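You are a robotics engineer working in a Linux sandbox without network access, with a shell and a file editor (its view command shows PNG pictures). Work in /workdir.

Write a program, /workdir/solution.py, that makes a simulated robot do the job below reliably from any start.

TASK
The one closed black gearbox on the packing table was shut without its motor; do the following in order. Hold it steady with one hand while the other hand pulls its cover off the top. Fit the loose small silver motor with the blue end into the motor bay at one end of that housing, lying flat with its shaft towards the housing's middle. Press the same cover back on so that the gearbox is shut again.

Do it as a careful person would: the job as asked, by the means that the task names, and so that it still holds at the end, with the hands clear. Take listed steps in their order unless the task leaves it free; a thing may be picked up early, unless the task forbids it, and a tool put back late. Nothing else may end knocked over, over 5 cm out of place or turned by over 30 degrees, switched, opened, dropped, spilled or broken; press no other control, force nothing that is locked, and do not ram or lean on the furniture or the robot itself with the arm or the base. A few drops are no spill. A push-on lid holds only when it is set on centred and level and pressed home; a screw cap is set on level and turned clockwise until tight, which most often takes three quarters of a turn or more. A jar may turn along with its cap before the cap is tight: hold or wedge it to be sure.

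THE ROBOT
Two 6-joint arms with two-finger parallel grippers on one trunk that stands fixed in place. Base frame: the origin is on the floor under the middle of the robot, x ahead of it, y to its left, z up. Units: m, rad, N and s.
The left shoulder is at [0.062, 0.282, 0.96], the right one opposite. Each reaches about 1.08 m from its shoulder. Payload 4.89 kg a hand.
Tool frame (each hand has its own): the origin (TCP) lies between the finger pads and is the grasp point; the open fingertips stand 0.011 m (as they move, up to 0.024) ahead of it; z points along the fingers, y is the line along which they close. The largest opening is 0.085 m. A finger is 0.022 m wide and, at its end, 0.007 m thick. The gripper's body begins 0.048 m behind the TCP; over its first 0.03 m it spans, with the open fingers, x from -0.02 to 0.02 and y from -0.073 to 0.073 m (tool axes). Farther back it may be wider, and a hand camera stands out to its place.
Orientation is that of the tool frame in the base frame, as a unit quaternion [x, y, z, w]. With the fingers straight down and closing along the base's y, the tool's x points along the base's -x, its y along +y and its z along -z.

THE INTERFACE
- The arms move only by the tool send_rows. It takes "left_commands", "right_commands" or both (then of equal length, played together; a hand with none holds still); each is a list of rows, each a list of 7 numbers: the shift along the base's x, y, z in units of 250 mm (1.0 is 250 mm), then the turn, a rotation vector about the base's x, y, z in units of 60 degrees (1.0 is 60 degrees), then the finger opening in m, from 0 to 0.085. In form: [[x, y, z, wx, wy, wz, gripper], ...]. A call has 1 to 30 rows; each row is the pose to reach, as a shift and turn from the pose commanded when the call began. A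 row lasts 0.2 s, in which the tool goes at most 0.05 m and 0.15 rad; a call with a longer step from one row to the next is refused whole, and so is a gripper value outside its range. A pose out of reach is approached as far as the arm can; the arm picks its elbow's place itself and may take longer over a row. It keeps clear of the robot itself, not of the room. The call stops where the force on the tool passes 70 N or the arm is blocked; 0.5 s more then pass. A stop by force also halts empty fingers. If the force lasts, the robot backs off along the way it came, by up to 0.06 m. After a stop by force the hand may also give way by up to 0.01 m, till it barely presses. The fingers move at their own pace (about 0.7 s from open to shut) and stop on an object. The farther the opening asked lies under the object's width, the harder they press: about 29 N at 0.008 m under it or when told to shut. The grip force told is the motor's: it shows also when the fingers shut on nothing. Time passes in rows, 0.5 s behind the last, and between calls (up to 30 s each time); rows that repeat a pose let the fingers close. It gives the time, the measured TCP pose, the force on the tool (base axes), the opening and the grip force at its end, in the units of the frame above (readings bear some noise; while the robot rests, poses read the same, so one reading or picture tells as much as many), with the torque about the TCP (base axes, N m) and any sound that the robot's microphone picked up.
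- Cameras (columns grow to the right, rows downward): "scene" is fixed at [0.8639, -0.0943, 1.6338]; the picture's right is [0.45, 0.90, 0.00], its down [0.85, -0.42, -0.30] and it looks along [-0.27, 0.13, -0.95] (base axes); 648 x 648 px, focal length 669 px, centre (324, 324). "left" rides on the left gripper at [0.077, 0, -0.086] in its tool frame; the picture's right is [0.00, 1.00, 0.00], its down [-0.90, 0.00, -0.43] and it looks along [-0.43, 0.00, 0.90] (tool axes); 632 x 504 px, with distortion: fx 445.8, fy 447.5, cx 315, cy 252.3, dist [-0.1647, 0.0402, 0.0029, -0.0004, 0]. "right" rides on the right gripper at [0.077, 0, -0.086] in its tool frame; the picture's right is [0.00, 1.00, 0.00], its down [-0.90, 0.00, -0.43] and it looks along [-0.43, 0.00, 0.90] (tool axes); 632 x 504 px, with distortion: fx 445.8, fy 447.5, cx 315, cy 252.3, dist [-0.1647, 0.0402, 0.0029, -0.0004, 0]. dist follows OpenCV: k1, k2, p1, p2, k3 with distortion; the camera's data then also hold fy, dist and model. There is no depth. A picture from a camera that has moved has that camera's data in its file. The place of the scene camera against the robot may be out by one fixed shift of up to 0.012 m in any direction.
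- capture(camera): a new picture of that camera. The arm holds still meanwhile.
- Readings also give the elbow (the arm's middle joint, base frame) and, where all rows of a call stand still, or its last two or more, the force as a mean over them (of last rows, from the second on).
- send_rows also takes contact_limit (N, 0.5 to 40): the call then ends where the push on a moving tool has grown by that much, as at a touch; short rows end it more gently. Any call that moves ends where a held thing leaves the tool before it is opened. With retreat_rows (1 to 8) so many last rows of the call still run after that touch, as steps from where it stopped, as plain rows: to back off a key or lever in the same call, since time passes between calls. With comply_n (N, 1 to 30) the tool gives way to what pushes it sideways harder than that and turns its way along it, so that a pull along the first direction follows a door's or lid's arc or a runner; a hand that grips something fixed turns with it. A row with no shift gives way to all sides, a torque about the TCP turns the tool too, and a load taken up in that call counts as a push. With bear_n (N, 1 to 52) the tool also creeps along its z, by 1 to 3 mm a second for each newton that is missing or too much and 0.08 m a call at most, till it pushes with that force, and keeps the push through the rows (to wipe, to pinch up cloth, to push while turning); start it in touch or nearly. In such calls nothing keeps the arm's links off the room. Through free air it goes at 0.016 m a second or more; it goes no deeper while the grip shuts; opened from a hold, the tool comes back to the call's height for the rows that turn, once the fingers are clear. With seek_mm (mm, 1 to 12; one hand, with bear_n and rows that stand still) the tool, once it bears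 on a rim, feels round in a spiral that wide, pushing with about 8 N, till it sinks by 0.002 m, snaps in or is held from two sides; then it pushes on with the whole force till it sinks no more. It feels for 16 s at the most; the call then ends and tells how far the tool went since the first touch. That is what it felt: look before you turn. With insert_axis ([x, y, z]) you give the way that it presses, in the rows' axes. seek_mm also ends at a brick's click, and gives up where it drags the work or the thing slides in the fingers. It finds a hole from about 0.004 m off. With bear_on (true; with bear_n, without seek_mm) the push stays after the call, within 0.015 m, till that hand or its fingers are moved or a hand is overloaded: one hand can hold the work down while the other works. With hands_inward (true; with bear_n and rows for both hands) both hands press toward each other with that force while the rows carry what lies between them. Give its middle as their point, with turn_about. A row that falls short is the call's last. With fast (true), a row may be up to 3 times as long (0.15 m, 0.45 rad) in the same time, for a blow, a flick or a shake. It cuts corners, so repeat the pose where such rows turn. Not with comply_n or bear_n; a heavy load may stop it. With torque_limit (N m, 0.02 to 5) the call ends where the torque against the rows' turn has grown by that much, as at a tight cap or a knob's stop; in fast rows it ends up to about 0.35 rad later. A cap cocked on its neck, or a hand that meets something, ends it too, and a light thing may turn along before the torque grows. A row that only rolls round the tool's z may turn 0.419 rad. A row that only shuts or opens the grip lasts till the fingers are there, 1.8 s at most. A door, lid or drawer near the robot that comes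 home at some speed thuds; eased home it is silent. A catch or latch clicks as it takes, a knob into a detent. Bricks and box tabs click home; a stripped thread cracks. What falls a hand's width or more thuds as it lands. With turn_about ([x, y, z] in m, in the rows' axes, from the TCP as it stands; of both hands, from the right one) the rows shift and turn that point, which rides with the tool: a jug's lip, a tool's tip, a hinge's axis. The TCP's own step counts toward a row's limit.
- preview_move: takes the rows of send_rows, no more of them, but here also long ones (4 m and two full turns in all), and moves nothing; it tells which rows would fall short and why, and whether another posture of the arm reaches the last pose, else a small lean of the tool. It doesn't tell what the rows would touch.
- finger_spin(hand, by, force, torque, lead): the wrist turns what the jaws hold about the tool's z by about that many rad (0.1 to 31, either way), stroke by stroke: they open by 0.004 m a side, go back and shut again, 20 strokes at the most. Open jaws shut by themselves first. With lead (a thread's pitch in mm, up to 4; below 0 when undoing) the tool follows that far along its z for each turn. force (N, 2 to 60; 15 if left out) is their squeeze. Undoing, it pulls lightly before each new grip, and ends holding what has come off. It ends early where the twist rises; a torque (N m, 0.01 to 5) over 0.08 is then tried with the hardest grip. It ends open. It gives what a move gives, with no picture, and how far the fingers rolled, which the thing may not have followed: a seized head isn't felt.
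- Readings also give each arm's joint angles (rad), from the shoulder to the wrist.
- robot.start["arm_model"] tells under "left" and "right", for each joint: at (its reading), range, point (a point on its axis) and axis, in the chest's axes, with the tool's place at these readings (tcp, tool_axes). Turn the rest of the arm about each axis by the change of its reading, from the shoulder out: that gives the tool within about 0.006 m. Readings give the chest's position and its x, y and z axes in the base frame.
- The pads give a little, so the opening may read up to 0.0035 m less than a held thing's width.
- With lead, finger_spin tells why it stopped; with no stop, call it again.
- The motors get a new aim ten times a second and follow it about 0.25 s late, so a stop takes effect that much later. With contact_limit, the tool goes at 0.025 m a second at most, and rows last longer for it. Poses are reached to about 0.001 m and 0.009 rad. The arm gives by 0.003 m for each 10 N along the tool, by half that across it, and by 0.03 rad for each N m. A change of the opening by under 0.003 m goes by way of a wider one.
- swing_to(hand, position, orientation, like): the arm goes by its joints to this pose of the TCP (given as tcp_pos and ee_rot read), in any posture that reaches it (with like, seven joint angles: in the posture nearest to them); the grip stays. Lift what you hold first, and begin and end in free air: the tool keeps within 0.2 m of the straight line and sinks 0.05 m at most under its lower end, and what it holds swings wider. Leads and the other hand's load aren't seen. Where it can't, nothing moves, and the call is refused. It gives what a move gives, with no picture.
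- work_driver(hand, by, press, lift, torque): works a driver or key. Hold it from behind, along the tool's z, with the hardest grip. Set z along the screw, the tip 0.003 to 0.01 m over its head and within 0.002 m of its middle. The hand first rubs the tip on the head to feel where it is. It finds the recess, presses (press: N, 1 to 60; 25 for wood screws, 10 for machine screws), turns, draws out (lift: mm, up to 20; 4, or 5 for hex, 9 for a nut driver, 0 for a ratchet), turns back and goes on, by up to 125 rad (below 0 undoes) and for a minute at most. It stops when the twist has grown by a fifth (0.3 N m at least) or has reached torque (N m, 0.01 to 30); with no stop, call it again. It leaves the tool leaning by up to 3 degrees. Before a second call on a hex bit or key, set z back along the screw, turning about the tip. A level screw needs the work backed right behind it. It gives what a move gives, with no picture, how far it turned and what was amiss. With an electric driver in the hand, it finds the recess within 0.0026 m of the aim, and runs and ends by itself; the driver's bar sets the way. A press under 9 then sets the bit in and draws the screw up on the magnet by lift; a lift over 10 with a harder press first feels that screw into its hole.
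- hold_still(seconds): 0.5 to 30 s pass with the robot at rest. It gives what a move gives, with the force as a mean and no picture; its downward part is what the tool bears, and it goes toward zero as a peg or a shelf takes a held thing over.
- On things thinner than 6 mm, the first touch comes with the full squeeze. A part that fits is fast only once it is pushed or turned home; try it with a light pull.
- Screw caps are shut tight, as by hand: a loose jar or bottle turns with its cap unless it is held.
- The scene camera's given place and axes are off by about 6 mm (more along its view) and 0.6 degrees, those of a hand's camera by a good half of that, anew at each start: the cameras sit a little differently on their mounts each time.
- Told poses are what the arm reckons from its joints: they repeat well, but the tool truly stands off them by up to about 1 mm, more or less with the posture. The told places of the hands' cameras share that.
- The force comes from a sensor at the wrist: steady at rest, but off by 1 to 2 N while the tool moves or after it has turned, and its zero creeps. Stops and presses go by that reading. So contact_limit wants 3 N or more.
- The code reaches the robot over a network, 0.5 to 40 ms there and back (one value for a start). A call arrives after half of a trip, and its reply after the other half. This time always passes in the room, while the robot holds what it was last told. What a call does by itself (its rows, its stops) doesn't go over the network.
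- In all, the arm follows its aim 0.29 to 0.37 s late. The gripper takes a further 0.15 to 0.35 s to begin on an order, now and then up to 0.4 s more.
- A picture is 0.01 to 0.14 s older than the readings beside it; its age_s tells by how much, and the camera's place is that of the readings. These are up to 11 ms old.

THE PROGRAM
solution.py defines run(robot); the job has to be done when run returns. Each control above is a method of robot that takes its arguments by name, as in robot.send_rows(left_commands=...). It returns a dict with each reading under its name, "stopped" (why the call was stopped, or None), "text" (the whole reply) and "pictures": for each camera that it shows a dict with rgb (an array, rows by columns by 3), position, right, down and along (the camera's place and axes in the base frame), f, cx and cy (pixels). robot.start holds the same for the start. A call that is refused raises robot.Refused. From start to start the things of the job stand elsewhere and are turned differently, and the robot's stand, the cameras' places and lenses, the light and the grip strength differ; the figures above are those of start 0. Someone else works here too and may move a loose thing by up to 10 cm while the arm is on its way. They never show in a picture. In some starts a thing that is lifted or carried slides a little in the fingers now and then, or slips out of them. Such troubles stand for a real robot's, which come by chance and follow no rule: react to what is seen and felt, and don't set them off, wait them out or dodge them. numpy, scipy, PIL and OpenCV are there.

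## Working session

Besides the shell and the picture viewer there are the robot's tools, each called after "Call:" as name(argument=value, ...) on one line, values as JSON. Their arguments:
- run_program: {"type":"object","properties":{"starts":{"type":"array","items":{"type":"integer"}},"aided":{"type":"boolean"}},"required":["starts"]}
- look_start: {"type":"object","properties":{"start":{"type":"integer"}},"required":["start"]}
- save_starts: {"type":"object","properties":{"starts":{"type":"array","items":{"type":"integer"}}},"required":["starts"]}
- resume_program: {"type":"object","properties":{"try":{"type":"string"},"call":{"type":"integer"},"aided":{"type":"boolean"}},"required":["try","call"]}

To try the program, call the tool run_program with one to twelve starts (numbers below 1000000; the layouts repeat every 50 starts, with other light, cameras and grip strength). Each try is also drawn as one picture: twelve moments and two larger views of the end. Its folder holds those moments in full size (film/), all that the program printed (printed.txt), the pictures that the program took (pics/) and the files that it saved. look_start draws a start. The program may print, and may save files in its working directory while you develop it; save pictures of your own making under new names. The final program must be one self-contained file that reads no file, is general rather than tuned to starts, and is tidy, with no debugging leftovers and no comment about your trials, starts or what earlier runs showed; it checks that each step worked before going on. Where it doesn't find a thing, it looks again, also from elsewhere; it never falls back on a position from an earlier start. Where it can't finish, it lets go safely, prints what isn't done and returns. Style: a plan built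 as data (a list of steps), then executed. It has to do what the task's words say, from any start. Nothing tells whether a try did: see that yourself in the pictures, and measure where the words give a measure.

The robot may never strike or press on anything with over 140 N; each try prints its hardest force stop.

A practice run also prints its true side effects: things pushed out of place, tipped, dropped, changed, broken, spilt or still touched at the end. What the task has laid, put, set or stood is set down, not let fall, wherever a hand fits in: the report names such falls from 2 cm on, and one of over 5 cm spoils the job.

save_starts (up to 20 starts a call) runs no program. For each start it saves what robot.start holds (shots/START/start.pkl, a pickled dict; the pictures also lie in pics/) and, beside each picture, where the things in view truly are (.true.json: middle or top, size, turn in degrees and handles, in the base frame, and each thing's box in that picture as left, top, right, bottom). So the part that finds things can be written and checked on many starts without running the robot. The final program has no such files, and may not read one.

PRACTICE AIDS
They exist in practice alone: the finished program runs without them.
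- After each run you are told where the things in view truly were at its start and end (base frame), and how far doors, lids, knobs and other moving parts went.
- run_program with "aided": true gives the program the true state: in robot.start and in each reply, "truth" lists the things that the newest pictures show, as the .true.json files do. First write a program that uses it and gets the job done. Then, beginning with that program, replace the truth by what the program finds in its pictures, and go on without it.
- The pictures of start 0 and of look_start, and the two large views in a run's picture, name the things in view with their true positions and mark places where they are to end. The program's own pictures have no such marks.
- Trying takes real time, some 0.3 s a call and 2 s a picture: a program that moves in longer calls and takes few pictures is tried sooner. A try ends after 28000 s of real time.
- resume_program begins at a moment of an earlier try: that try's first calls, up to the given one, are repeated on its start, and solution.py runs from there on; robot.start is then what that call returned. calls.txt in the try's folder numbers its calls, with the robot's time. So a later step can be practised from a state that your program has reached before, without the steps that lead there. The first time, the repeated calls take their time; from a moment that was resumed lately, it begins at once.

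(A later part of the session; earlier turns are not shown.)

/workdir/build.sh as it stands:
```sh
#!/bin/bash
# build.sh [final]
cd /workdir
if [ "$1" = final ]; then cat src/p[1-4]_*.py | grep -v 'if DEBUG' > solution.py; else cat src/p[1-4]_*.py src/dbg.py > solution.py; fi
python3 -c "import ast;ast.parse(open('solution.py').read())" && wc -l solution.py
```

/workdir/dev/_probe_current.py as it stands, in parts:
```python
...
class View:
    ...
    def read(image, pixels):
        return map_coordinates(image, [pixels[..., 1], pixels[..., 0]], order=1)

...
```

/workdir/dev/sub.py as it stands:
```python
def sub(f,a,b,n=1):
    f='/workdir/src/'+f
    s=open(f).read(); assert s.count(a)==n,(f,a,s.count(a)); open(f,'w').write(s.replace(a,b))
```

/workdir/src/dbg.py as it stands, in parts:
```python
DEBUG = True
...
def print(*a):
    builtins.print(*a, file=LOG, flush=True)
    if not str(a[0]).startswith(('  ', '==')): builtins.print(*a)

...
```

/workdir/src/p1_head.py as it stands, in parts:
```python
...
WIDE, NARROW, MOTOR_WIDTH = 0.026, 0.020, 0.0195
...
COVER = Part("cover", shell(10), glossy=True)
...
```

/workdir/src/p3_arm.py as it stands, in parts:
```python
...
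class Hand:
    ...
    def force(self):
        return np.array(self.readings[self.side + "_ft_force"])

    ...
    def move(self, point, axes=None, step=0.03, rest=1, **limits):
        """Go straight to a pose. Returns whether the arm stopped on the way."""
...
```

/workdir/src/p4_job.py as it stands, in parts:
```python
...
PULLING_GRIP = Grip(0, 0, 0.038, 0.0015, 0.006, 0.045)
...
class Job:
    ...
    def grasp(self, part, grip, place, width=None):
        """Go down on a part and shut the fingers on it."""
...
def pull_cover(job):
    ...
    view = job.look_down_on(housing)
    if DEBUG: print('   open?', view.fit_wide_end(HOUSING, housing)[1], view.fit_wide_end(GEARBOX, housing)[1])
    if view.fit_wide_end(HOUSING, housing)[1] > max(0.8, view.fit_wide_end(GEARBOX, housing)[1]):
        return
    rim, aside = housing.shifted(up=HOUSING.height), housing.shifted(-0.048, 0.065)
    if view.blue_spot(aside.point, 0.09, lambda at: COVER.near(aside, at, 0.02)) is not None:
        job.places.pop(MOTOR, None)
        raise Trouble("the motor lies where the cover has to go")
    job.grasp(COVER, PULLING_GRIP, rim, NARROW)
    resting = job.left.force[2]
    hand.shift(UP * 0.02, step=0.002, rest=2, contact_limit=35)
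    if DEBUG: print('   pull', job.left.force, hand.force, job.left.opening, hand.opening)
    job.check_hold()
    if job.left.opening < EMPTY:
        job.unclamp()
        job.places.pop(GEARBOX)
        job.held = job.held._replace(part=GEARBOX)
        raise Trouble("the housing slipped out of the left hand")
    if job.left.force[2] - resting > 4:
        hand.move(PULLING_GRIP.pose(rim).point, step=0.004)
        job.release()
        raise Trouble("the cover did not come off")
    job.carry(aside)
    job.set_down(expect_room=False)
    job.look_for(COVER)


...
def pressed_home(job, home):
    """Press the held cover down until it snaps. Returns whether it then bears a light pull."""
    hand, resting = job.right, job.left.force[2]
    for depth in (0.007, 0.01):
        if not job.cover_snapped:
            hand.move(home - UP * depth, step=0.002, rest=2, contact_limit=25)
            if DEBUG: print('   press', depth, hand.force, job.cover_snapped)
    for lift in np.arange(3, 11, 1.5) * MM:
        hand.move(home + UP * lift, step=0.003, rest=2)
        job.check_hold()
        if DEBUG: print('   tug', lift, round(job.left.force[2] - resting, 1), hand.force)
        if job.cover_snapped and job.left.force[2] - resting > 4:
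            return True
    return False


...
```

```bash
cd /workdir && python3 - <<'E'
import sys
sys.path.insert(0,'dev')
from sub import sub
sub('p4_job.py','hand, resting = job.right, job.left.force[2]','hand, resting = job.right, job.right.force[2]')
sub('p4_job.py',"round(job.left.force[2] - resting, 1), hand.force)","round(resting - hand.force[2], 1), hand.force)")
sub('p4_job.py','if job.cover_snapped and job.left.force[2] - resting > 4:','if job.cover_snapped and resting - hand.force[2] > 4:')
sub('p4_job.py','''    job.grasp(COVER, PULLING_GRIP, rim, NARROW)
    resting = job.left.force[2]
''','''    resting = hand.force[2]
    job.grasp(COVER, PULLING_GRIP, rim, NARROW)
''')
sub('p4_job.py','''    if job.left.force[2] - resting > 4:
        hand.move(PULLING''','''    if DEBUG: print('   pulled', round(resting - hand.force[2], 1))
    if resting - hand.force[2] > 6:
        hand.move(PULLING''')
E
grep -n "left.force" src/p4_job.py; sed -n '/^def pull_cover/,/^def clear_bay/p' src/p4_job.py
./build.sh
```

```text
596:    if DEBUG: print('   pull', job.left.force, hand.force, job.left.opening, hand.opening)
643:    resting = job.left.force @ ahead
646:        if DEBUG: print('   slide', (housing.local(hand.point) * 1000).round(1), round(job.left.force @ ahead - resting, 1))
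647:        if job.left.force @ ahead - resting > 1.4:
def pull_cover(job):
    """Pull the cover straight up off the held housing, and lay it down beside it."""
    hand, housing = job.right, job.places[HOUSING]
    hand.set_grip(PULLING_GRIP.opening)
    view = job.look_down_on(housing)
    if DEBUG: print('   open?', view.fit_wide_end(HOUSING, housing)[1], view.fit_wide_end(GEARBOX, housing)[1])
    if view.fit_wide_end(HOUSING, housing)[1] > max(0.8, view.fit_wide_end(GEARBOX, housing)[1]):
        return
    rim, aside = housing.shifted(up=HOUSING.height), housing.shifted(-0.048, 0.065)
    if view.blue_spot(aside.point, 0.09, lambda at: COVER.near(aside, at, 0.02)) is not None:
        job.places.pop(MOTOR, None)
        raise Trouble("the motor lies where the cover has to go")
    resting = hand.force[2]
    job.grasp(COVER, PULLING_GRIP, rim, NARROW)
    hand.shift(UP * 0.02, step=0.002, rest=2, contact_limit=35)
    if DEBUG: print('   pull', job.left.force, hand.force, job.left.opening, hand.opening)
    job.check_hold()
    if job.left.opening < EMPTY:
        job.unclamp()
        job.places.pop(GEARBOX)
        job.held = job.held._replace(part=GEARBOX)
        raise Trouble("the housing slipped out of the left hand")
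    if DEBUG: print('   pulled', round(resting - hand.force[2], 1))
    if resting - hand.force[2] > 6:
        hand.move(PULLING_GRIP.pose(rim).point, step=0.004)
        job.release()
        raise Trouble("the cover did not come off")
    job.carry(aside)
    job.set_down(expect_room=False)
    job.look_for(COVER)


def clear_bay(job):
1649 solution.py
```

```bash
cd /workdir && grep -c "" runs/0*/log.txt | tail -3; grep -h -E "Could not (seat|put the motor)" runs/*/printed.txt | sort | uniq -c; grep -n "== \|DEBUG" src/p4_job.py | tail -8
```

```text
runs/060_start48/log.txt:217
runs/060_start9003/log.txt:222
runs/060_start9017/log.txt:144
      2 Could not put the motor into its bay: the motor did not lie flat on the table.
      4 Could not put the motor into its bay: the motor does not go down into the bay.
     23 Could not put the motor into its bay: the motor slipped out of the fingers.
      2 Could not seat the motor: the motor did not lie flat in the bay.
603:    if DEBUG: print('   pulled', round(resting - hand.force[2], 1))
638:    if DEBUG: print('   rim', housing.local(hand.point)[2] - tip_reach(0), housing.local(hand.point), hand.opening)
646:        if DEBUG: print('   slide', (housing.local(hand.point) * 1000).round(1), round(job.left.force @ ahead - resting, 1))
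662:    if DEBUG: print('   motor top', top)
695:            if DEBUG: print('   press', depth, hand.force, job.cover_snapped)
699:        if DEBUG: print('   tug', lift, round(resting - hand.force[2], 1), hand.force)
773:        if DEBUG: print('==', step.name, job.right.readings['time'])
784:    if index == len(PLAN):
```

```bash
cd /workdir && python3 - <<'E'
import glob,re
for f in sorted(glob.glob('runs/*/log.txt')):
    t=open(f).read()
    out=[];cur=[]
    for l in t.split('\n'):
        m=re.match(r'   slide \[\s*(\S+).*\] (\S+)',l)
        if m: cur.append((float(m.group(1)),float(m.group(2))))
        elif l.startswith('   motor top'):
            if cur: out.append('x=%.1f F=%s'%(cur[-1][0],[c[1] for c in cur]))
            out.append('top %.1f'%(float(l.split()[-1])*1000)); cur=[]
    if out: print(f[5:-8],' '.join(out)[:170])
E
grep -h "   pull \[" runs/*/log.txt | awk -F'[][]' '{print $4}' | awk '{print $3}' | sort -n | sed -n '1,3p;$p'
```

```text
019_start21 x=-36.5 F=[0.1, -0.0, -0.5, -0.1, 0.3, 0.1, -0.2, 1.9] top 17.4
019_start28 x=-40.2 F=[0.7, 0.0, 0.5, 1.6] top 17.4
019_start29 x=-39.2 F=[-0.1, 0.1, -0.5, -0.6, 1.0, 2.2] top 17.3
019_start30 x=-39.0 F=[-0.0, 0.1, 0.1, 0.1, 0.6, 2.5] top 17.2
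019_start8 x=-41.0 F=[0.6, 0.3, 1.5] top 17.3
021_start0 x=-38.8 F=[0.1, 0.2, -0.1, -0.4, 0.8, 2.4] top 17.0
021_start11 x=-39.8 F=[0.4, -0.0, 0.0, 0.7, 2.2] top 17.3
021_start15 x=-39.0 F=[0.1, 0.2, 0.4, 0.5, 1.5] top 17.1
021_start22 x=-39.8 F=[-0.4, -0.6, 0.2, 0.3, 2.1] top 16.9
021_start24 x=-36.7 F=[0.1, 0.0, -0.1, 0.4, -0.1, 0.1, 0.3, 1.2, 2.5] top 17.2
021_start27 x=-39.1 F=[-0.3, -0.5, -0.1, 0.2, 1.3, 2.9] top 17.0
021_start29 x=-38.9 F=[-0.1, -0.4, 0.1, 0.0, 0.2, 2.3] top 17.0
021_start36 x=-38.1 F=[-0.3, -0.6, -0.5, 0.0, -0.4, 1.3, 2.5] top 17.0
022_start115 x=-38.8 F=[-0.1, -0.3, -0.1, -0.4, 0.6, 1.4] top 17.2
022_start152 x=-39.8 F=[0.4, 0.6, 0.9, 1.3, 3.2] top 17.2
022_start203 x=-38.4 F=[0.1, 0.0, -0.1, 0.6, 0.6, 2.3] top 16.9
022_start254 x=-39.7 F=[0.1, 0.3, -0.0, 1.1, 2.3] top 17.3
023_start156 x=-39.0 F=[0.1, 0.2, 0.1, 0.1, 1.8] top 16.7
023_start207 x=-38.7 F=[-0.3, -0.4, -0.3, -0.3, -0.1, 2.5] top 17.5 top 17.2 top 17.3 top 17.4 top 17.3 top 17.1
023_start259 x=-37.0 F=[0.1, 0.2, 0.2, -0.1, -0.4, 0.3, 0.1, 2.1] top 17.3 top 17.4 top 17.1 top 17.1 top 17.1 top 17.3
024_start105 x=-38.5 F=[0.3, 0.2, 0.4, 0.5, 1.3, 1.2, 3.0] top 17.2 top 17.2 top 17.3 top 17.4 top 17.5 top 17.4
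024_start207 x=-37.9 F=[-0.1, -0.1, 0.1, 0.4, 0.4, 1.1, 2.6] top 17.1 top 17.3
025_start112 top 19.4 top 17.3 top 17.1 top 17.1 top 17.3 top 17.3 top 17.0
026_start207 top 19.1 top 17.0
027_start259 top 19.6 top 17.5
027_start313 top 19.4 top 17.2
028_start1002 x=-39.6 F=[0.4, 0.2, 0.1, 0.6, 2.1] top 17.2
028_start1054 x=-37.7 F=[0.0, -0.1, 0.2, 0.3, 0.2, -0.1, 1.8] top 17.0
028_start1106 x=-40.7 F=[-0.1, 0.1, 1.8] top 17.2
028_start1158 x=-42.1 F=[0.1, 1.9] top 17.1
028_start1210 x=-38.7 F=[-0.4, -0.2, -0.1, -0.1, -0.0, 0.4, 2.1] top 17.2
028_start1264 x=-39.8 F=[-0.4, -0.8, 0.1, 1.1, 2.2] top 16.9
028_start1316 x=-39.0 F=[0.2, -0.3, 0.1, 0.3, 0.2, 1.5] top 16.8
028_start1368 x=-36.6 F=[-0.0, 0.2, 0.4, 0.2, 0.3, 0.4, 0.0, 2.1] top 17.2
029_start2020 x=-38.0 F=[-0.1, -0.4, 0.0, -0.5, -0.4, -0.8, 1.8] top 22.8 top 22.6 x=-38.3 F=[0.4, 0.7, 0.6, 0.6, 0.1, 2.2] top 17.0
029_start2071 x=-40.7 F=[0.4, 0.8, 0.6, 1.9] top 17.1
029_start2123 x=-39.0 F=[-0.2, -0.2, -0.6, -0.5, 1.0, 2.3] top 17.1
029_start2175 x=-40.1 F=[-0.1, 0.1, 0.1, 1.6] top 22.6 top 22.4 x=-38.7 F=[-0.2, 0.6, 0.4, 0.5, 1.2, 3.3] top 17.0
030_start3025 x=-38.3 F=[0.0, -0.1, -0.0, 0.1, 0.1, 1.1, 2.7] top 16.8
030_start3076 x=-36.7 F=[0.2, -0.1, -0.1, -0.1, -0.5, -0.4, 0.9, 0.9, 2.3] top 17.0
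030_start3128 x=-38.2 F=[-0.3, 0.2, 0.1, 0.2, 0.9, 1.8] top 16.9
030_start3180 x=-37.9 F=[-0.1, -0.1, 0.0, -0.1, 0.6, 2.3] top 17.2
033_start5111 x=-38.6 F=[-0.4, -0.4, -0.4, -0.3, 1.6] top 17.2
034_start5111 x=-38.2 F=[0.1, -0.1, -0.1, 0.1, -0.1, 0.1, 2.3] top 17.0
034_start5434 x=-38.8 F=[0.1, -0.1, 0.1, -0.1, -0.1, 2.3] top 17.0
034_start5506 x=-36.9 F=[-0.1, 0.1, 0.6, 0.1, 0.2, 0.2, 1.1, 3.0] top 17.2
034_start5615 x=-38.1 F=[-0.3, -0.1, -0.1, -0.3, 0.4, 0.4, 2.8] top 17.1
035_start5111 x=-38.2 F=[0.1, 0.2, 0.0, 0.0, 0.3, 1.6] top 17.4
035_start5434 x=-38.9 F=[0.1, 0.3, 0.4, 0.6, 0.6, 3.0] top 17.1 top 17.5
035_start5615 x=-38.6 F=[0.2, 0.4, 0.5, 0.4, 0.1, 1.4] top 17.5
037_start5434 x=-39.5 F=[0.1, -0.1, 0.4, 1.8] top 17.0
037_start5615 x=-38.6 F=[0.2, 0.2, 0.1, 0.0, 1.3, 3.7] top 17.2
038_start5702 x=-38.0 F=[0.1, -0.2, -0.3, -0.2, -0.1, 1.2, 2.2] top 17.2
038_start5813 x=-39.1 F=[-0.3, 0.1, -0.1, 0.1, 1.8] top 16.9
038_start5927 x=-38.2 F=[-0.2, -0.0, 0.1, -0.1, -0.2, 1.4, 2.2] top 17.2
038_start6031 x=-39.0 F=[0.5, 0.2, 0.1, 0.6, 0.4, 3.2] top 17.3
043_start48 x=-38.7 F=[-0.2, -0.4, -0.5, -0.4, 0.1, 1.8] top 17.0
060_start48 x=-39.0 F=[0.1, -0.0, 0.1, -0.2, 0.1, 1.8] top 17.0 top 17.2
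060_start9003 x=-38.4 F=[0.4, 0.6, 0.9, 0.6, 0.8, 1.8] top 17.3 top 17.1
060_start9017 x=-41.8 F=[1.0, 2.8] top 17.1
-1.3
-1.1
-1.
1.
```

```bash
cd /workdir && ./build.sh final && python3 dev/lint.py; awk 'length>100' solution.py | wc -l; diff bak/solution_039.py solution.py; cp solution.py bak/solution_061.py
```

```text
1476 solution.py
unused ['__init__', '_', 'run']
undefined set()
words []
0
8a9
> import re
512c513
<     """One arm: its readings, the pose that it was last told, and its moves."""
---
>     """One arm: the pose that it was last told, and its moves. Readings and sounds are shared."""
514,515c515,516
<     def __init__(self, robot, side, readings):
<         self.robot, self.side, self.readings = robot, side, readings
---
>     def __init__(self, robot, side, readings, sounds):
>         self.robot, self.side, self.readings, self.sounds = robot, side, readings, sounds
542a544,549
>     def note(self, reply):
>         """Keep a reply's readings, and add what it heard to the sounds so far."""
>         self.readings.update(reply)
>         for line in re.findall(r"^heard:(.*)", reply["text"], re.MULTILINE):
>             self.sounds.extend(re.findall(r"\w+", line))
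> 
551c558
<             self.readings.update(reply)
---
>             self.note(reply)
611c618
<         self.readings.update(reply)
---
>         self.note(reply)
618c625
<         self.readings.update(reply)
---
>         self.note(reply)
743,744c750,752
<         readings = dict(robot.start)
<         self.left, self.right = Hand(robot, "left", readings), Hand(robot, "right", readings)
---
>         readings, self.sounds = dict(robot.start), []
>         self.left = Hand(robot, "left", readings, self.sounds)
>         self.right = Hand(robot, "right", readings, self.sounds)
757a766,770
>     @property
>     def cover_snapped(self):
>         """The cover pops as it comes off and snaps as it goes on; the last of these tells."""
>         return [sound for sound in self.sounds if sound in ("pop", "snap")][-1:] == ["snap"]
> 
1272a1286
>     resting = hand.force[2]
1274d1287
<     resting = job.left.force[2]
1282c1295
<     if job.left.force[2] - resting > 4:
---
>     if resting - hand.force[2] > 6:
1363a1377,1390
> def pressed_home(job, home):
>     """Press the held cover down until it snaps. Returns whether it then bears a light pull."""
>     hand, resting = job.right, job.right.force[2]
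>     for depth in (0.007, 0.01):
>         if not job.cover_snapped:
>             hand.move(home - UP * depth, step=0.002, rest=2, contact_limit=25)
>     for lift in np.arange(3, 11, 1.5) * MM:
>         hand.move(home + UP * lift, step=0.003, rest=2)
>         job.check_hold()
>         if job.cover_snapped and resting - hand.force[2] > 4:
>             return True
>     return False
> 
> 
1365c1392
<     """Set the cover on the housing, press it home, and try it with a light pull."""
---
>     """Set the cover on the housing and press it home, if need be a little to and fro."""
1378,1387c1405,1409
<         resting = job.left.force[2]
<         hand.move(home - UP * 0.007, step=0.002, rest=2, contact_limit=25)
<         for lift in np.array([3.0, 4.5, 6.0, 7.5]) * MM:
<             hand.move(home + UP * lift, step=0.003, rest=2)
<             job.check_hold()
<             if job.left.force[2] - resting > 2.5:
<                 hand.move(home)
<                 job.release()
<                 job.places.pop(COVER)
<                 return
---
>         if pressed_home(job, home):
>             hand.move(home)
>             job.release()
>             job.places.pop(COVER)
>             return
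1399a1422,1426
> def confirm_shut(job):
>     if not job.cover_snapped:
>         raise Trouble("the cover was heard to pop off again")
> 
> 
1420a1448
>     Step("leave the gearbox shut", confirm_shut, again_from=clear_site),
```

Call:
run_program(starts=[9148,9198,9201,9256,9313,9369,9422,9477,9533,9589,9644,9691])

```text
start 9148: the program ran to its end; ended at 300 s after 184 calls; force stops 0; side effects: none; picture: runs/061_start9148/film.png
truly, at the start (base frame, m): closed gearbox middle [0.693, -0.057, 0.765], turned 45.0 degrees; toy motor middle [0.537, 0.109, 0.768], turned -15.0 degrees; motor bay top [0.666, -0.084, 0.762], turned 45.0 degrees; top left spares cabinet drawer middle [0.861, 0.147, 1.008], slid to 0.0 (shut 0.0, open 0.125); second left spares cabinet drawer middle [0.861, 0.147, 0.935], slid to 0.0 (shut 0.0, open 0.125); gearbox cover middle [0.693, -0.057, 0.776], turned 45.0 degrees; third left spares cabinet drawer middle [0.861, 0.147, 0.862], slid to 0.0 (shut 0.0, open 0.125); top second spares cabinet drawer middle [0.929, 0.079, 1.008], slid to 0.0 (shut 0.0, open 0.125); bottom left spares cabinet drawer middle [0.861, 0.147, 0.789], slid to 0.0 (shut 0.0, open 0.125); second second spares cabinet drawer middle [0.929, 0.079, 0.935], slid to 0.0 (shut 0.0, open 0.125); third second spares cabinet drawer middle [0.929, 0.079, 0.862], slid to 0.0 (shut 0.0, open 0.125)
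truly, at the end (base frame, m): closed gearbox middle [0.694, -0.056, 0.765], turned 45.0 degrees; toy motor middle [0.668, -0.083, 0.77], turned 45.0 degrees; motor bay top [0.667, -0.083, 0.762], turned 45.0 degrees; gearbox cover middle [0.694, -0.056, 0.776], turned 45.0 degrees; second left spares cabinet drawer middle [0.861, 0.147, 0.935], slid to 0.0 (shut 0.0, open 0.125); third left spares cabinet drawer middle [0.861, 0.147, 0.862], slid to 0.0 (shut 0.0, open 0.125); second second spares cabinet drawer middle [0.929, 0.079, 0.935], slid to 0.0 (shut 0.0, open 0.125); third second spares cabinet drawer middle [0.929, 0.079, 0.862], slid to 0.0 (shut 0.0, open 0.125); top left spares cabinet drawer middle [0.861, 0.147, 1.008], slid to 0.0 (shut 0.0, open 0.125); top second spares cabinet drawer middle [0.929, 0.079, 1.008], slid to 0.0 (shut 0.0, open 0.125); bottom left spares cabinet drawer middle [0.861, 0.147, 0.789], slid to 0.0 (shut 0.0, open 0.125); bottom second spares cabinet drawer middle [0.929, 0.079, 0.789], slid to 0.0 (shut 0.0, open 0.125); second third spares cabinet drawer middle [0.998, 0.01, 0.935], slid to 0.0 (shut 0.0, open 0.125); third third spares cabinet drawer middle [0.998, 0.01, 0.862], slid to 0.0 (shut 0.0, open 0.125); top third spares cabinet drawer middle [0.998, 0.01, 1.008], slid to 0.0 (shut 0.0, open 0.125); bottom third spares cabinet drawer middle [0.998, 0.01, 0.789], slid to 0.0 (shut 0.0, open 0.125)
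truly, parts that move: top left spares cabinet drawer slides from 0 (shut) to 125 (open) mm: 0 at the start, 0 to 0 on the way, 0 at the end; second left spares cabinet drawer slides from 0 (shut) to 125 (open) mm: 0 at the start, 0 to 0 on the way, 0 at the end; third left spares cabinet drawer slides from 0 (shut) to 125 (open) mm: 0 at the start, 0 to 0 on the way, 0 at the end; top second spares cabinet drawer slides from 0 (shut) to 125 (open) mm: 0 at the start, 0 to 0 on the way, 0 at the end; bottom left spares cabinet drawer slides from 0 (shut) to 125 (open) mm: 0 at the start, 0 to 0 on the way, 0 at the end; second second spares cabinet drawer slides from 0 (shut) to 125 (open) mm: 0 at the start, 0 to 0 on the way, 0 at the end; third second spares cabinet drawer slides from 0 (shut) to 125 (open) mm: 0 at the start, 0 to 0 on the way, 0 at the end; bottom second spares cabinet drawer slides from 0 (shut) to 125 (open) mm: 0 at the start, 0 to 0 on the way, 0 at the end
Could not bring the gearbox to the holding hand: the gearbox slipped out of the fingers.
The motor is fitted and the gearbox is shut.

start 9198: the program ran to its end; ended at 287 s after 175 calls; force stops 0; side effects: none; picture: runs/061_start9198/film.png
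truly, at the start (base frame, m): closed gearbox middle [0.693, -0.057, 0.765], turned 45.0 degrees; toy motor middle [0.537, 0.109, 0.768], turned -15.0 degrees; motor bay top [0.666, -0.084, 0.762], turned 45.0 degrees; second left spares cabinet drawer middle [0.861, 0.147, 0.935], slid to 0.0 (shut 0.0, open 0.125); third left spares cabinet drawer middle [0.861, 0.147, 0.862], slid to 0.0 (shut 0.0, open 0.125); bottom left spares cabinet drawer middle [0.861, 0.147, 0.789], slid to 0.0 (shut 0.0, open 0.125); second second spares cabinet drawer middle [0.929, 0.079, 0.935], slid to 0.0 (shut 0.0, open 0.125); gearbox cover middle [0.693, -0.057, 0.776], turned 45.0 degrees; third second spares cabinet drawer middle [0.929, 0.079, 0.862], slid to 0.0 (shut 0.0, open 0.125); bottom second spares cabinet drawer middle [0.929, 0.079, 0.789], slid to 0.0 (shut 0.0, open 0.125); third third spares cabinet drawer middle [0.998, 0.01, 0.862], slid to 0.0 (shut 0.0, open 0.125)
truly, at the end (base frame, m): closed gearbox middle [0.696, -0.053, 0.765], turned 46.0 degrees; toy motor middle [0.669, -0.08, 0.77], turned 46.0 degrees; motor bay top [0.668, -0.081, 0.762], turned 46.0 degrees; gearbox cover middle [0.696, -0.053, 0.776], turned 46.0 degrees; second left spares cabinet drawer middle [0.861, 0.147, 0.935], slid to 0.0 (shut 0.0, open 0.125); third left spares cabinet drawer middle [0.861, 0.147, 0.862], slid to 0.0 (shut 0.0, open 0.125); second second spares cabinet drawer middle [0.929, 0.079, 0.935], slid to 0.0 (shut 0.0, open 0.125); top left spares cabinet drawer middle [0.861, 0.147, 1.008], slid to 0.0 (shut 0.0, open 0.125); third second spares cabinet drawer middle [0.929, 0.079, 0.862], slid to 0.0 (shut 0.0, open 0.125); bottom left spares cabinet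 drawer middle [0.861, 0.147, 0.789], slid to 0.0 (shut 0.0, open 0.125); bottom second spares cabinet drawer middle [0.929, 0.079, 0.789], slid to 0.0 (shut 0.0, open 0.125); second third spares cabinet drawer middle [0.998, 0.01, 0.935], slid to 0.0 (shut 0.0, open 0.125); bottom right spares cabinet drawer middle [1.067, -0.058, 0.789], slid to 0.0 (shut 0.0, open 0.125)
truly, parts that move: second left spares cabinet drawer slides from 0 (shut) to 125 (open) mm: 0 at the start, 0 to 0 on the way, 0 at the end; third left spares cabinet drawer slides from 0 (shut) to 125 (open) mm: 0 at the start, 0 to 0 on the way, 0 at the end; bottom left spares cabinet drawer slides from 0 (shut) to 125 (open) mm: 0 at the start, 0 to 0 on the way, 0 at the end; second second spares cabinet drawer slides from 0 (shut) to 125 (open) mm: 0 at the start, 0 to 0 on the way, 0 at the end; third second spares cabinet drawer slides from 0 (shut) to 125 (open) mm: 0 at the start, 0 to 0 on the way, 0 at the end; bottom second spares cabinet drawer slides from 0 (shut) to 125 (open) mm: 0 at the start, 0 to 0 on the way, 0 at the end; third third spares cabinet drawer slides from 0 (shut) to 125 (open) mm: 0 at the start, 0 to 0 on the way, 0 at the end; top left spares cabinet drawer slides from 0 (shut) to 125 (open) mm: 0 at the start, 0 to 0 on the way, 0 at the end
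The motor is fitted and the gearbox is shut.

start 9201: the program ran to its end; ended at 237 s after 145 calls; force stops 0; side effects: none; picture: runs/061_start9201/film.png
truly, at the start (base frame, m): closed gearbox middle [0.75, -0.042, 0.765], turned 45.0 degrees; toy motor middle [0.634, -0.01, 0.768], turned 105.0 degrees; motor bay top [0.722, -0.07, 0.762], turned 45.0 degrees; top left spares cabinet drawer middle [0.896, 0.183, 1.008], slid to 0.0 (shut 0.0, open 0.125); second left spares cabinet drawer middle [0.896, 0.183, 0.935], slid to 0.0 (shut 0.0, open 0.125); gearbox cover middle [0.75, -0.042, 0.776], turned 45.0 degrees; third left spares cabinet drawer middle [0.896, 0.183, 0.862], slid to 0.0 (shut 0.0, open 0.125); bottom left spares cabinet drawer middle [0.896, 0.183, 0.789], slid to 0.0 (shut 0.0, open 0.125); third second spares cabinet drawer middle [0.965, 0.114, 0.862], slid to 0.0 (shut 0.0, open 0.125)
truly, at the end (base frame, m): closed gearbox middle [0.754, -0.042, 0.765], turned 45.0 degrees; toy motor middle [0.727, -0.068, 0.77], turned 45.0 degrees; motor bay top [0.726, -0.069, 0.762], turned 45.0 degrees; gearbox cover middle [0.754, -0.042, 0.776], turned 45.0 degrees; second second spares cabinet drawer middle [0.965, 0.114, 0.935], slid to 0.0 (shut 0.0, open 0.125); second left spares cabinet drawer middle [0.896, 0.183, 0.935], slid to 0.0 (shut 0.0, open 0.125); third second spares cabinet drawer middle [0.965, 0.114, 0.862], slid to 0.0 (shut 0.0, open 0.125); third left spares cabinet drawer middle [0.896, 0.183, 0.862], slid to 0.0 (shut 0.0, open 0.125); top left spares cabinet drawer middle [0.896, 0.183, 1.008], slid to 0.0 (shut 0.0, open 0.125); second third spares cabinet drawer middle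 [1.033, 0.046, 0.935], slid to 0.0 (shut 0.0, open 0.125); bottom second spares cabinet drawer middle [0.965, 0.114, 0.789], slid to 0.0 (shut 0.0, open 0.125); bottom left spares cabinet drawer middle [0.896, 0.183, 0.789], slid to 0.0 (shut 0.0, open 0.125); third third spares cabinet drawer middle [1.033, 0.046, 0.862], slid to 0.0 (shut 0.0, open 0.125); bottom third spares cabinet drawer middle [1.033, 0.046, 0.789], slid to 0.0 (shut 0.0, open 0.125); third right spares cabinet drawer middle [1.102, -0.023, 0.862], slid to 0.0 (shut 0.0, open 0.125); bottom right spares cabinet drawer middle [1.102, -0.023, 0.789], slid to 0.0 (shut 0.0, open 0.125)
truly, parts that move: top left spares cabinet drawer slides from 0 (shut) to 125 (open) mm: 0 at the start, 0 to 0 on the way, 0 at the end; second left spares cabinet drawer slides from 0 (shut) to 125 (open) mm: 0 at the start, 0 to 0 on the way, 0 at the end; third left spares cabinet drawer slides from 0 (shut) to 125 (open) mm: 0 at the start, 0 to 0 on the way, 0 at the end; bottom left spares cabinet drawer slides from 0 (shut) to 125 (open) mm: 0 at the start, 0 to 0 on the way, 0 at the end; third second spares cabinet drawer slides from 0 (shut) to 125 (open) mm: 0 at the start, 0 to 0 on the way, 0 at the end; second second spares cabinet drawer slides from 0 (shut) to 125 (open) mm: 0 at the start, 0 to 0 on the way, 0 at the end; bottom second spares cabinet drawer slides from 0 (shut) to 125 (open) mm: 0 at the start, 0 to 0 on the way, 0 at the end; second third spares cabinet drawer slides from 0 (shut) to 125 (open) mm: 0 at the start, 0 to 0 on the way, 0 at the end
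The motor is fitted and the gearbox is shut.

start 9256: the program ran to its end; ended at 239 s after 151 calls; force stops 0; side effects: none; picture: runs/061_start9256/film.png
truly, at the start (base frame, m): closed gearbox middle [0.835, -0.057, 0.765], turned 45.0 degrees; toy motor middle [0.651, 0.012, 0.768], turned 8.0 degrees; motor bay top [0.808, -0.085, 0.762], turned 45.0 degrees; top left spares cabinet drawer middle [0.896, 0.253, 1.008], slid to 0.0 (shut 0.0, open 0.125); second left spares cabinet drawer middle [0.896, 0.253, 0.935], slid to 0.0 (shut 0.0, open 0.125); third left spares cabinet drawer middle [0.896, 0.253, 0.862], slid to 0.0 (shut 0.0, open 0.125); top second spares cabinet drawer middle [0.965, 0.185, 1.008], slid to 0.0 (shut 0.0, open 0.125); second second spares cabinet drawer middle [0.965, 0.185, 0.935], slid to 0.0 (shut 0.0, open 0.125); bottom left spares cabinet drawer middle [0.896, 0.253, 0.789], slid to 0.0 (shut 0.0, open 0.125); gearbox cover middle [0.835, -0.057, 0.776], turned 45.0 degrees; third second spares cabinet drawer middle [0.965, 0.185, 0.862], slid to 0.0 (shut 0.0, open 0.125); bottom second spares cabinet drawer middle [0.965, 0.185, 0.789], slid to 0.0 (shut 0.0, open 0.125); top third spares cabinet drawer middle [1.033, 0.116, 1.008], slid to 0.0 (shut 0.0, open 0.125); second third spares cabinet drawer middle [1.033, 0.116, 0.935], slid to 0.0 (shut 0.0, open 0.125)
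truly, at the end (base frame, m): closed gearbox middle [0.838, -0.056, 0.765], turned 45.0 degrees; toy motor middle [0.812, -0.083, 0.77], turned 44.0 degrees; motor bay top [0.811, -0.083, 0.762], turned 45.0 degrees; gearbox cover middle [0.838, -0.056, 0.776], turned 45.0 degrees; second third spares cabinet drawer middle [1.033, 0.116, 0.935], slid to 0.0 (shut 0.0, open 0.125); toothed rack middle [1.005, 0.087, 0.775], turned -29.0 degrees; third third spares cabinet drawer middle [1.033, 0.116, 0.862], slid to 0.0 (shut 0.0, open 0.125); second second spares cabinet drawer middle [0.965, 0.185, 0.935], slid to 0.0 (shut 0.0, open 0.125); top third spares cabinet drawer middle [1.033, 0.116, 1.008], slid to 0.0 (shut 0.0, open 0.125); third second spares cabinet drawer middle [0.965, 0.185, 0.862], slid to 0.0 (shut 0.0, open 0.125); top second spares cabinet drawer middle [0.965, 0.185, 1.008], slid to 0.0 (shut 0.0, open 0.125); third right spares cabinet drawer middle [1.102, 0.048, 0.862], slid to 0.0 (shut 0.0, open 0.125); bottom third spares cabinet drawer middle [1.033, 0.116, 0.789], slid to 0.0 (shut 0.0, open 0.125); toothed rack middle [1.033, 0.11, 0.775], turned -52.0 degrees; bottom second spares cabinet drawer middle [0.965, 0.185, 0.789], slid to 0.0 (shut 0.0, open 0.125); bottom right spares cabinet drawer middle [1.102, 0.048, 0.789], slid to 0.0 (shut 0.0, open 0.125)
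truly, parts that move: top left spares cabinet drawer slides from 0 (shut) to 125 (open) mm: 0 at the start, 0 to 0 on the way, 0 at the end; second left spares cabinet drawer slides from 0 (shut) to 125 (open) mm: 0 at the start, 0 to 0 on the way, 0 at the end; third left spares cabinet drawer slides from 0 (shut) to 125 (open) mm: 0 at the start, 0 to 0 on the way, 0 at the end; top second spares cabinet drawer slides from 0 (shut) to 125 (open) mm: 0 at the start, 0 to 0 on the way, 0 at the end; second second spares cabinet drawer slides from 0 (shut) to 125 (open) mm: 0 at the start, 0 to 0 on the way, 0 at the end; bottom left spares cabinet drawer slides from 0 (shut) to 125 (open) mm: 0 at the start, 0 to 0 on the way, 0 at the end; third second spares cabinet drawer slides from 0 (shut) to 125 (open) mm: 0 at the start, 0 to 0 on the way, 0 at the end; bottom second spares cabinet drawer slides from 0 (shut) to 125 (open) mm: 0 at the start, 0 to 0 on the way, 0 at the end
The motor is fitted and the gearbox is shut.

start 9313: the program ran to its end; ended at 255 s after 155 calls; force stops 0; side effects: none; picture: runs/061_start9313/film.png
truly, at the start (base frame, m): closed gearbox middle [0.94, -0.162, 0.765], turned 45.0 degrees; toy motor middle [0.869, 0.007, 0.768], turned -24.0 degrees; motor bay top [0.912, -0.189, 0.762], turned 45.0 degrees; top left spares cabinet drawer middle [0.931, 0.218, 1.008], slid to 0.0 (shut 0.0, open 0.125); second left spares cabinet drawer middle [0.931, 0.218, 0.935], slid to 0.0 (shut 0.0, open 0.125); third left spares cabinet drawer middle [0.931, 0.218, 0.862], slid to 0.0 (shut 0.0, open 0.125); top second spares cabinet drawer middle [1.0, 0.15, 1.008], slid to 0.0 (shut 0.0, open 0.125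); second second spares cabinet drawer middle [1.0, 0.15, 0.935], slid to 0.0 (shut 0.0, open 0.125); bottom left spares cabinet drawer middle [0.931, 0.218, 0.789], slid to 0.0 (shut 0.0, open 0.125); third second spares cabinet drawer middle [1.0, 0.15, 0.862], slid to 0.0 (shut 0.0, open 0.125); bottom second spares cabinet drawer middle [1.0, 0.15, 0.789], slid to 0.0 (shut 0.0, open 0.125); top third spares cabinet drawer middle [1.069, 0.081, 1.008], slid to 0.0 (shut 0.0, open 0.125); second third spares cabinet drawer middle [1.069, 0.081, 0.935], slid to 0.0 (shut 0.0, open 0.125); third third spares cabinet drawer middle [1.069, 0.081, 0.862], slid to 0.0 (shut 0.0, open 0.125); toothed rack middle [1.04, 0.052, 0.775], turned -29.0 degrees; gearbox cover middle [0.94, -0.162, 0.776], turned 45.0 degrees
truly, at the end (base frame, m): closed gearbox middle [0.941, -0.162, 0.765], turned 45.0 degrees; toy motor middle [0.913, -0.189, 0.77], turned 45.0 degrees; motor bay top [0.913, -0.19, 0.762], turned 45.0 degrees; gearbox cover middle [0.941, -0.162, 0.776], turned 45.0 degrees; third right spares cabinet drawer middle [1.137, 0.013, 0.862], slid to 0.0 (shut 0.0, open 0.125); toothed rack middle [1.04, 0.052, 0.775], turned -29.0 degrees; second third spares cabinet drawer middle [1.069, 0.081, 0.935], slid to 0.0 (shut 0.0, open 0.125); third third spares cabinet drawer middle [1.069, 0.081, 0.862], slid to 0.0 (shut 0.0, open 0.125); top third spares cabinet drawer middle [1.069, 0.081, 1.008], slid to 0.0 (shut 0.0, open 0.125); bottom right spares cabinet drawer middle [1.137, 0.013, 0.789], slid to 0.0 (shut 0.0, open 0.125); bottom third spares cabinet drawer middle [1.069, 0.081, 0.789], slid to 0.0 (shut 0.0, open 0.125); toothed rack middle [1.068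, 0.075, 0.775], turned -52.0 degrees; second second spares cabinet drawer middle [1.0, 0.15, 0.935], slid to 0.0 (shut 0.0, open 0.125); third second spares cabinet drawer middle [1.0, 0.15, 0.862], slid to 0.0 (shut 0.0, open 0.125); top second spares cabinet drawer middle [1.0, 0.15, 1.008], slid to 0.0 (shut 0.0, open 0.125); bottom second spares cabinet drawer middle [1.0, 0.15, 0.789], slid to 0.0 (shut 0.0, open 0.125)
truly, parts that move: top left spares cabinet drawer slides from 0 (shut) to 125 (open) mm: 0 at the start, 0 to 0 on the way, 0 at the end; second left spares cabinet drawer slides from 0 (shut) to 125 (open) mm: 0 at the start, 0 to 0 on the way, 0 at the end; third left spares cabinet drawer slides from 0 (shut) to 125 (open) mm: 0 at the start, 0 to 0 on the way, 0 at the end; top second spares cabinet drawer slides from 0 (shut) to 125 (open) mm: 0 at the start, 0 to 0 on the way, 0 at the end; second second spares cabinet drawer slides from 0 (shut) to 125 (open) mm: 0 at the start, 0 to 0 on the way, 0 at the end; bottom left spares cabinet drawer slides from 0 (shut) to 125 (open) mm: 0 at the start, 0 to 0 on the way, 0 at the end; third second spares cabinet drawer slides from 0 (shut) to 125 (open) mm: 0 at the start, 0 to 0 on the way, 0 at the end; bottom second spares cabinet drawer slides from 0 (shut) to 125 (open) mm: 0 at the start, 0 to 0 on the way, 0 at the end
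The motor is fitted and the gearbox is shut.

start 9369: the program ran to its end; ended at 350 s after 226 calls; force stops 0; side effects: none; picture: runs/061_start9369/film.png
truly, at the start (base frame, m): closed gearbox middle [0.781, -0.074, 0.765], turned 45.0 degrees; toy motor middle [0.691, -0.073, 0.768], turned -156.0 degrees; motor bay top [0.754, -0.102, 0.762], turned 45.0 degrees; gearbox cover middle [0.781, -0.074, 0.776], turned 45.0 degrees; second left spares cabinet drawer middle [0.932, 0.147, 0.935], slid to 0.0 (shut 0.0, open 0.125); third left spares cabinet drawer middle [0.932, 0.147, 0.862], slid to 0.0 (shut 0.0, open 0.125)
truly, at the end (base frame, m): closed gearbox middle [0.782, -0.072, 0.765], turned 45.0 degrees; toy motor middle [0.755, -0.098, 0.77], turned 45.0 degrees; motor bay top [0.755, -0.099, 0.762], turned 45.0 degrees; gearbox cover middle [0.782, -0.072, 0.776], turned 46.0 degrees; second second spares cabinet drawer middle [1.0, 0.079, 0.935], slid to 0.0 (shut 0.0, open 0.125); second left spares cabinet drawer middle [0.932, 0.147, 0.935], slid to 0.0 (shut 0.0, open 0.125); third second spares cabinet drawer middle [1.0, 0.079, 0.862], slid to 0.0 (shut 0.0, open 0.125); third left spares cabinet drawer middle [0.932, 0.147, 0.862], slid to 0.0 (shut 0.0, open 0.125); bottom second spares cabinet drawer middle [1.0, 0.079, 0.789], slid to 0.0 (shut 0.0, open 0.125); bottom left spares cabinet drawer middle [0.932, 0.147, 0.789], slid to 0.0 (shut 0.0, open 0.125); third third spares cabinet drawer middle [1.069, 0.01, 0.862], slid to 0.0 (shut 0.0, open 0.125); bottom third spares cabinet drawer middle [1.069, 0.01, 0.789], slid to 0.0 (shut 0.0, open 0.125); toothed rack middle [1.068, 0.004,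 0.775], turned -52.0 degrees; bottom right spares cabinet drawer middle [1.137, -0.058, 0.789], slid to 0.0 (shut 0.0, open 0.125)
truly, parts that move: second left spares cabinet drawer slides from 0 (shut) to 125 (open) mm: 0 at the start, 0 to 0 on the way, 0 at the end; third left spares cabinet drawer slides from 0 (shut) to 125 (open) mm: 0 at the start, 0 to 0 on the way, 0 at the end; bottom left spares cabinet drawer slides from 0 (shut) to 125 (open) mm: 0 at the start, 0 to 0 on the way, 0 at the end; second second spares cabinet drawer slides from 0 (shut) to 125 (open) mm: 0 at the start, 0 to 0 on the way, 0 at the end; third second spares cabinet drawer slides from 0 (shut) to 125 (open) mm: 0 at the start, 0 to 0 on the way, 0 at the end; bottom second spares cabinet drawer slides from 0 (shut) to 125 (open) mm: 0 at the start, 0 to 0 on the way, 0 at the end; third third spares cabinet drawer slides from 0 (shut) to 125 (open) mm: 0 at the start, 0 to 0 on the way, 0 at the end; bottom third spares cabinet drawer slides from 0 (shut) to 125 (open) mm: 0 at the start, 0 to 0 on the way, 0 at the end
Could not bring the gearbox to the holding hand: the gearbox slipped out of the fingers.
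Could not pull the cover off: the cover slipped out of the fingers.
Could not pull the cover off: the cover slipped out of the fingers.
Could not put the gearbox back: the gearbox slipped out of the fingers.
The motor is fitted and the gearbox is shut.

start 9422: the program ran to its end; ended at 294 s after 169 calls; force stops 0; side effects: none; picture: runs/061_start9422/film.png
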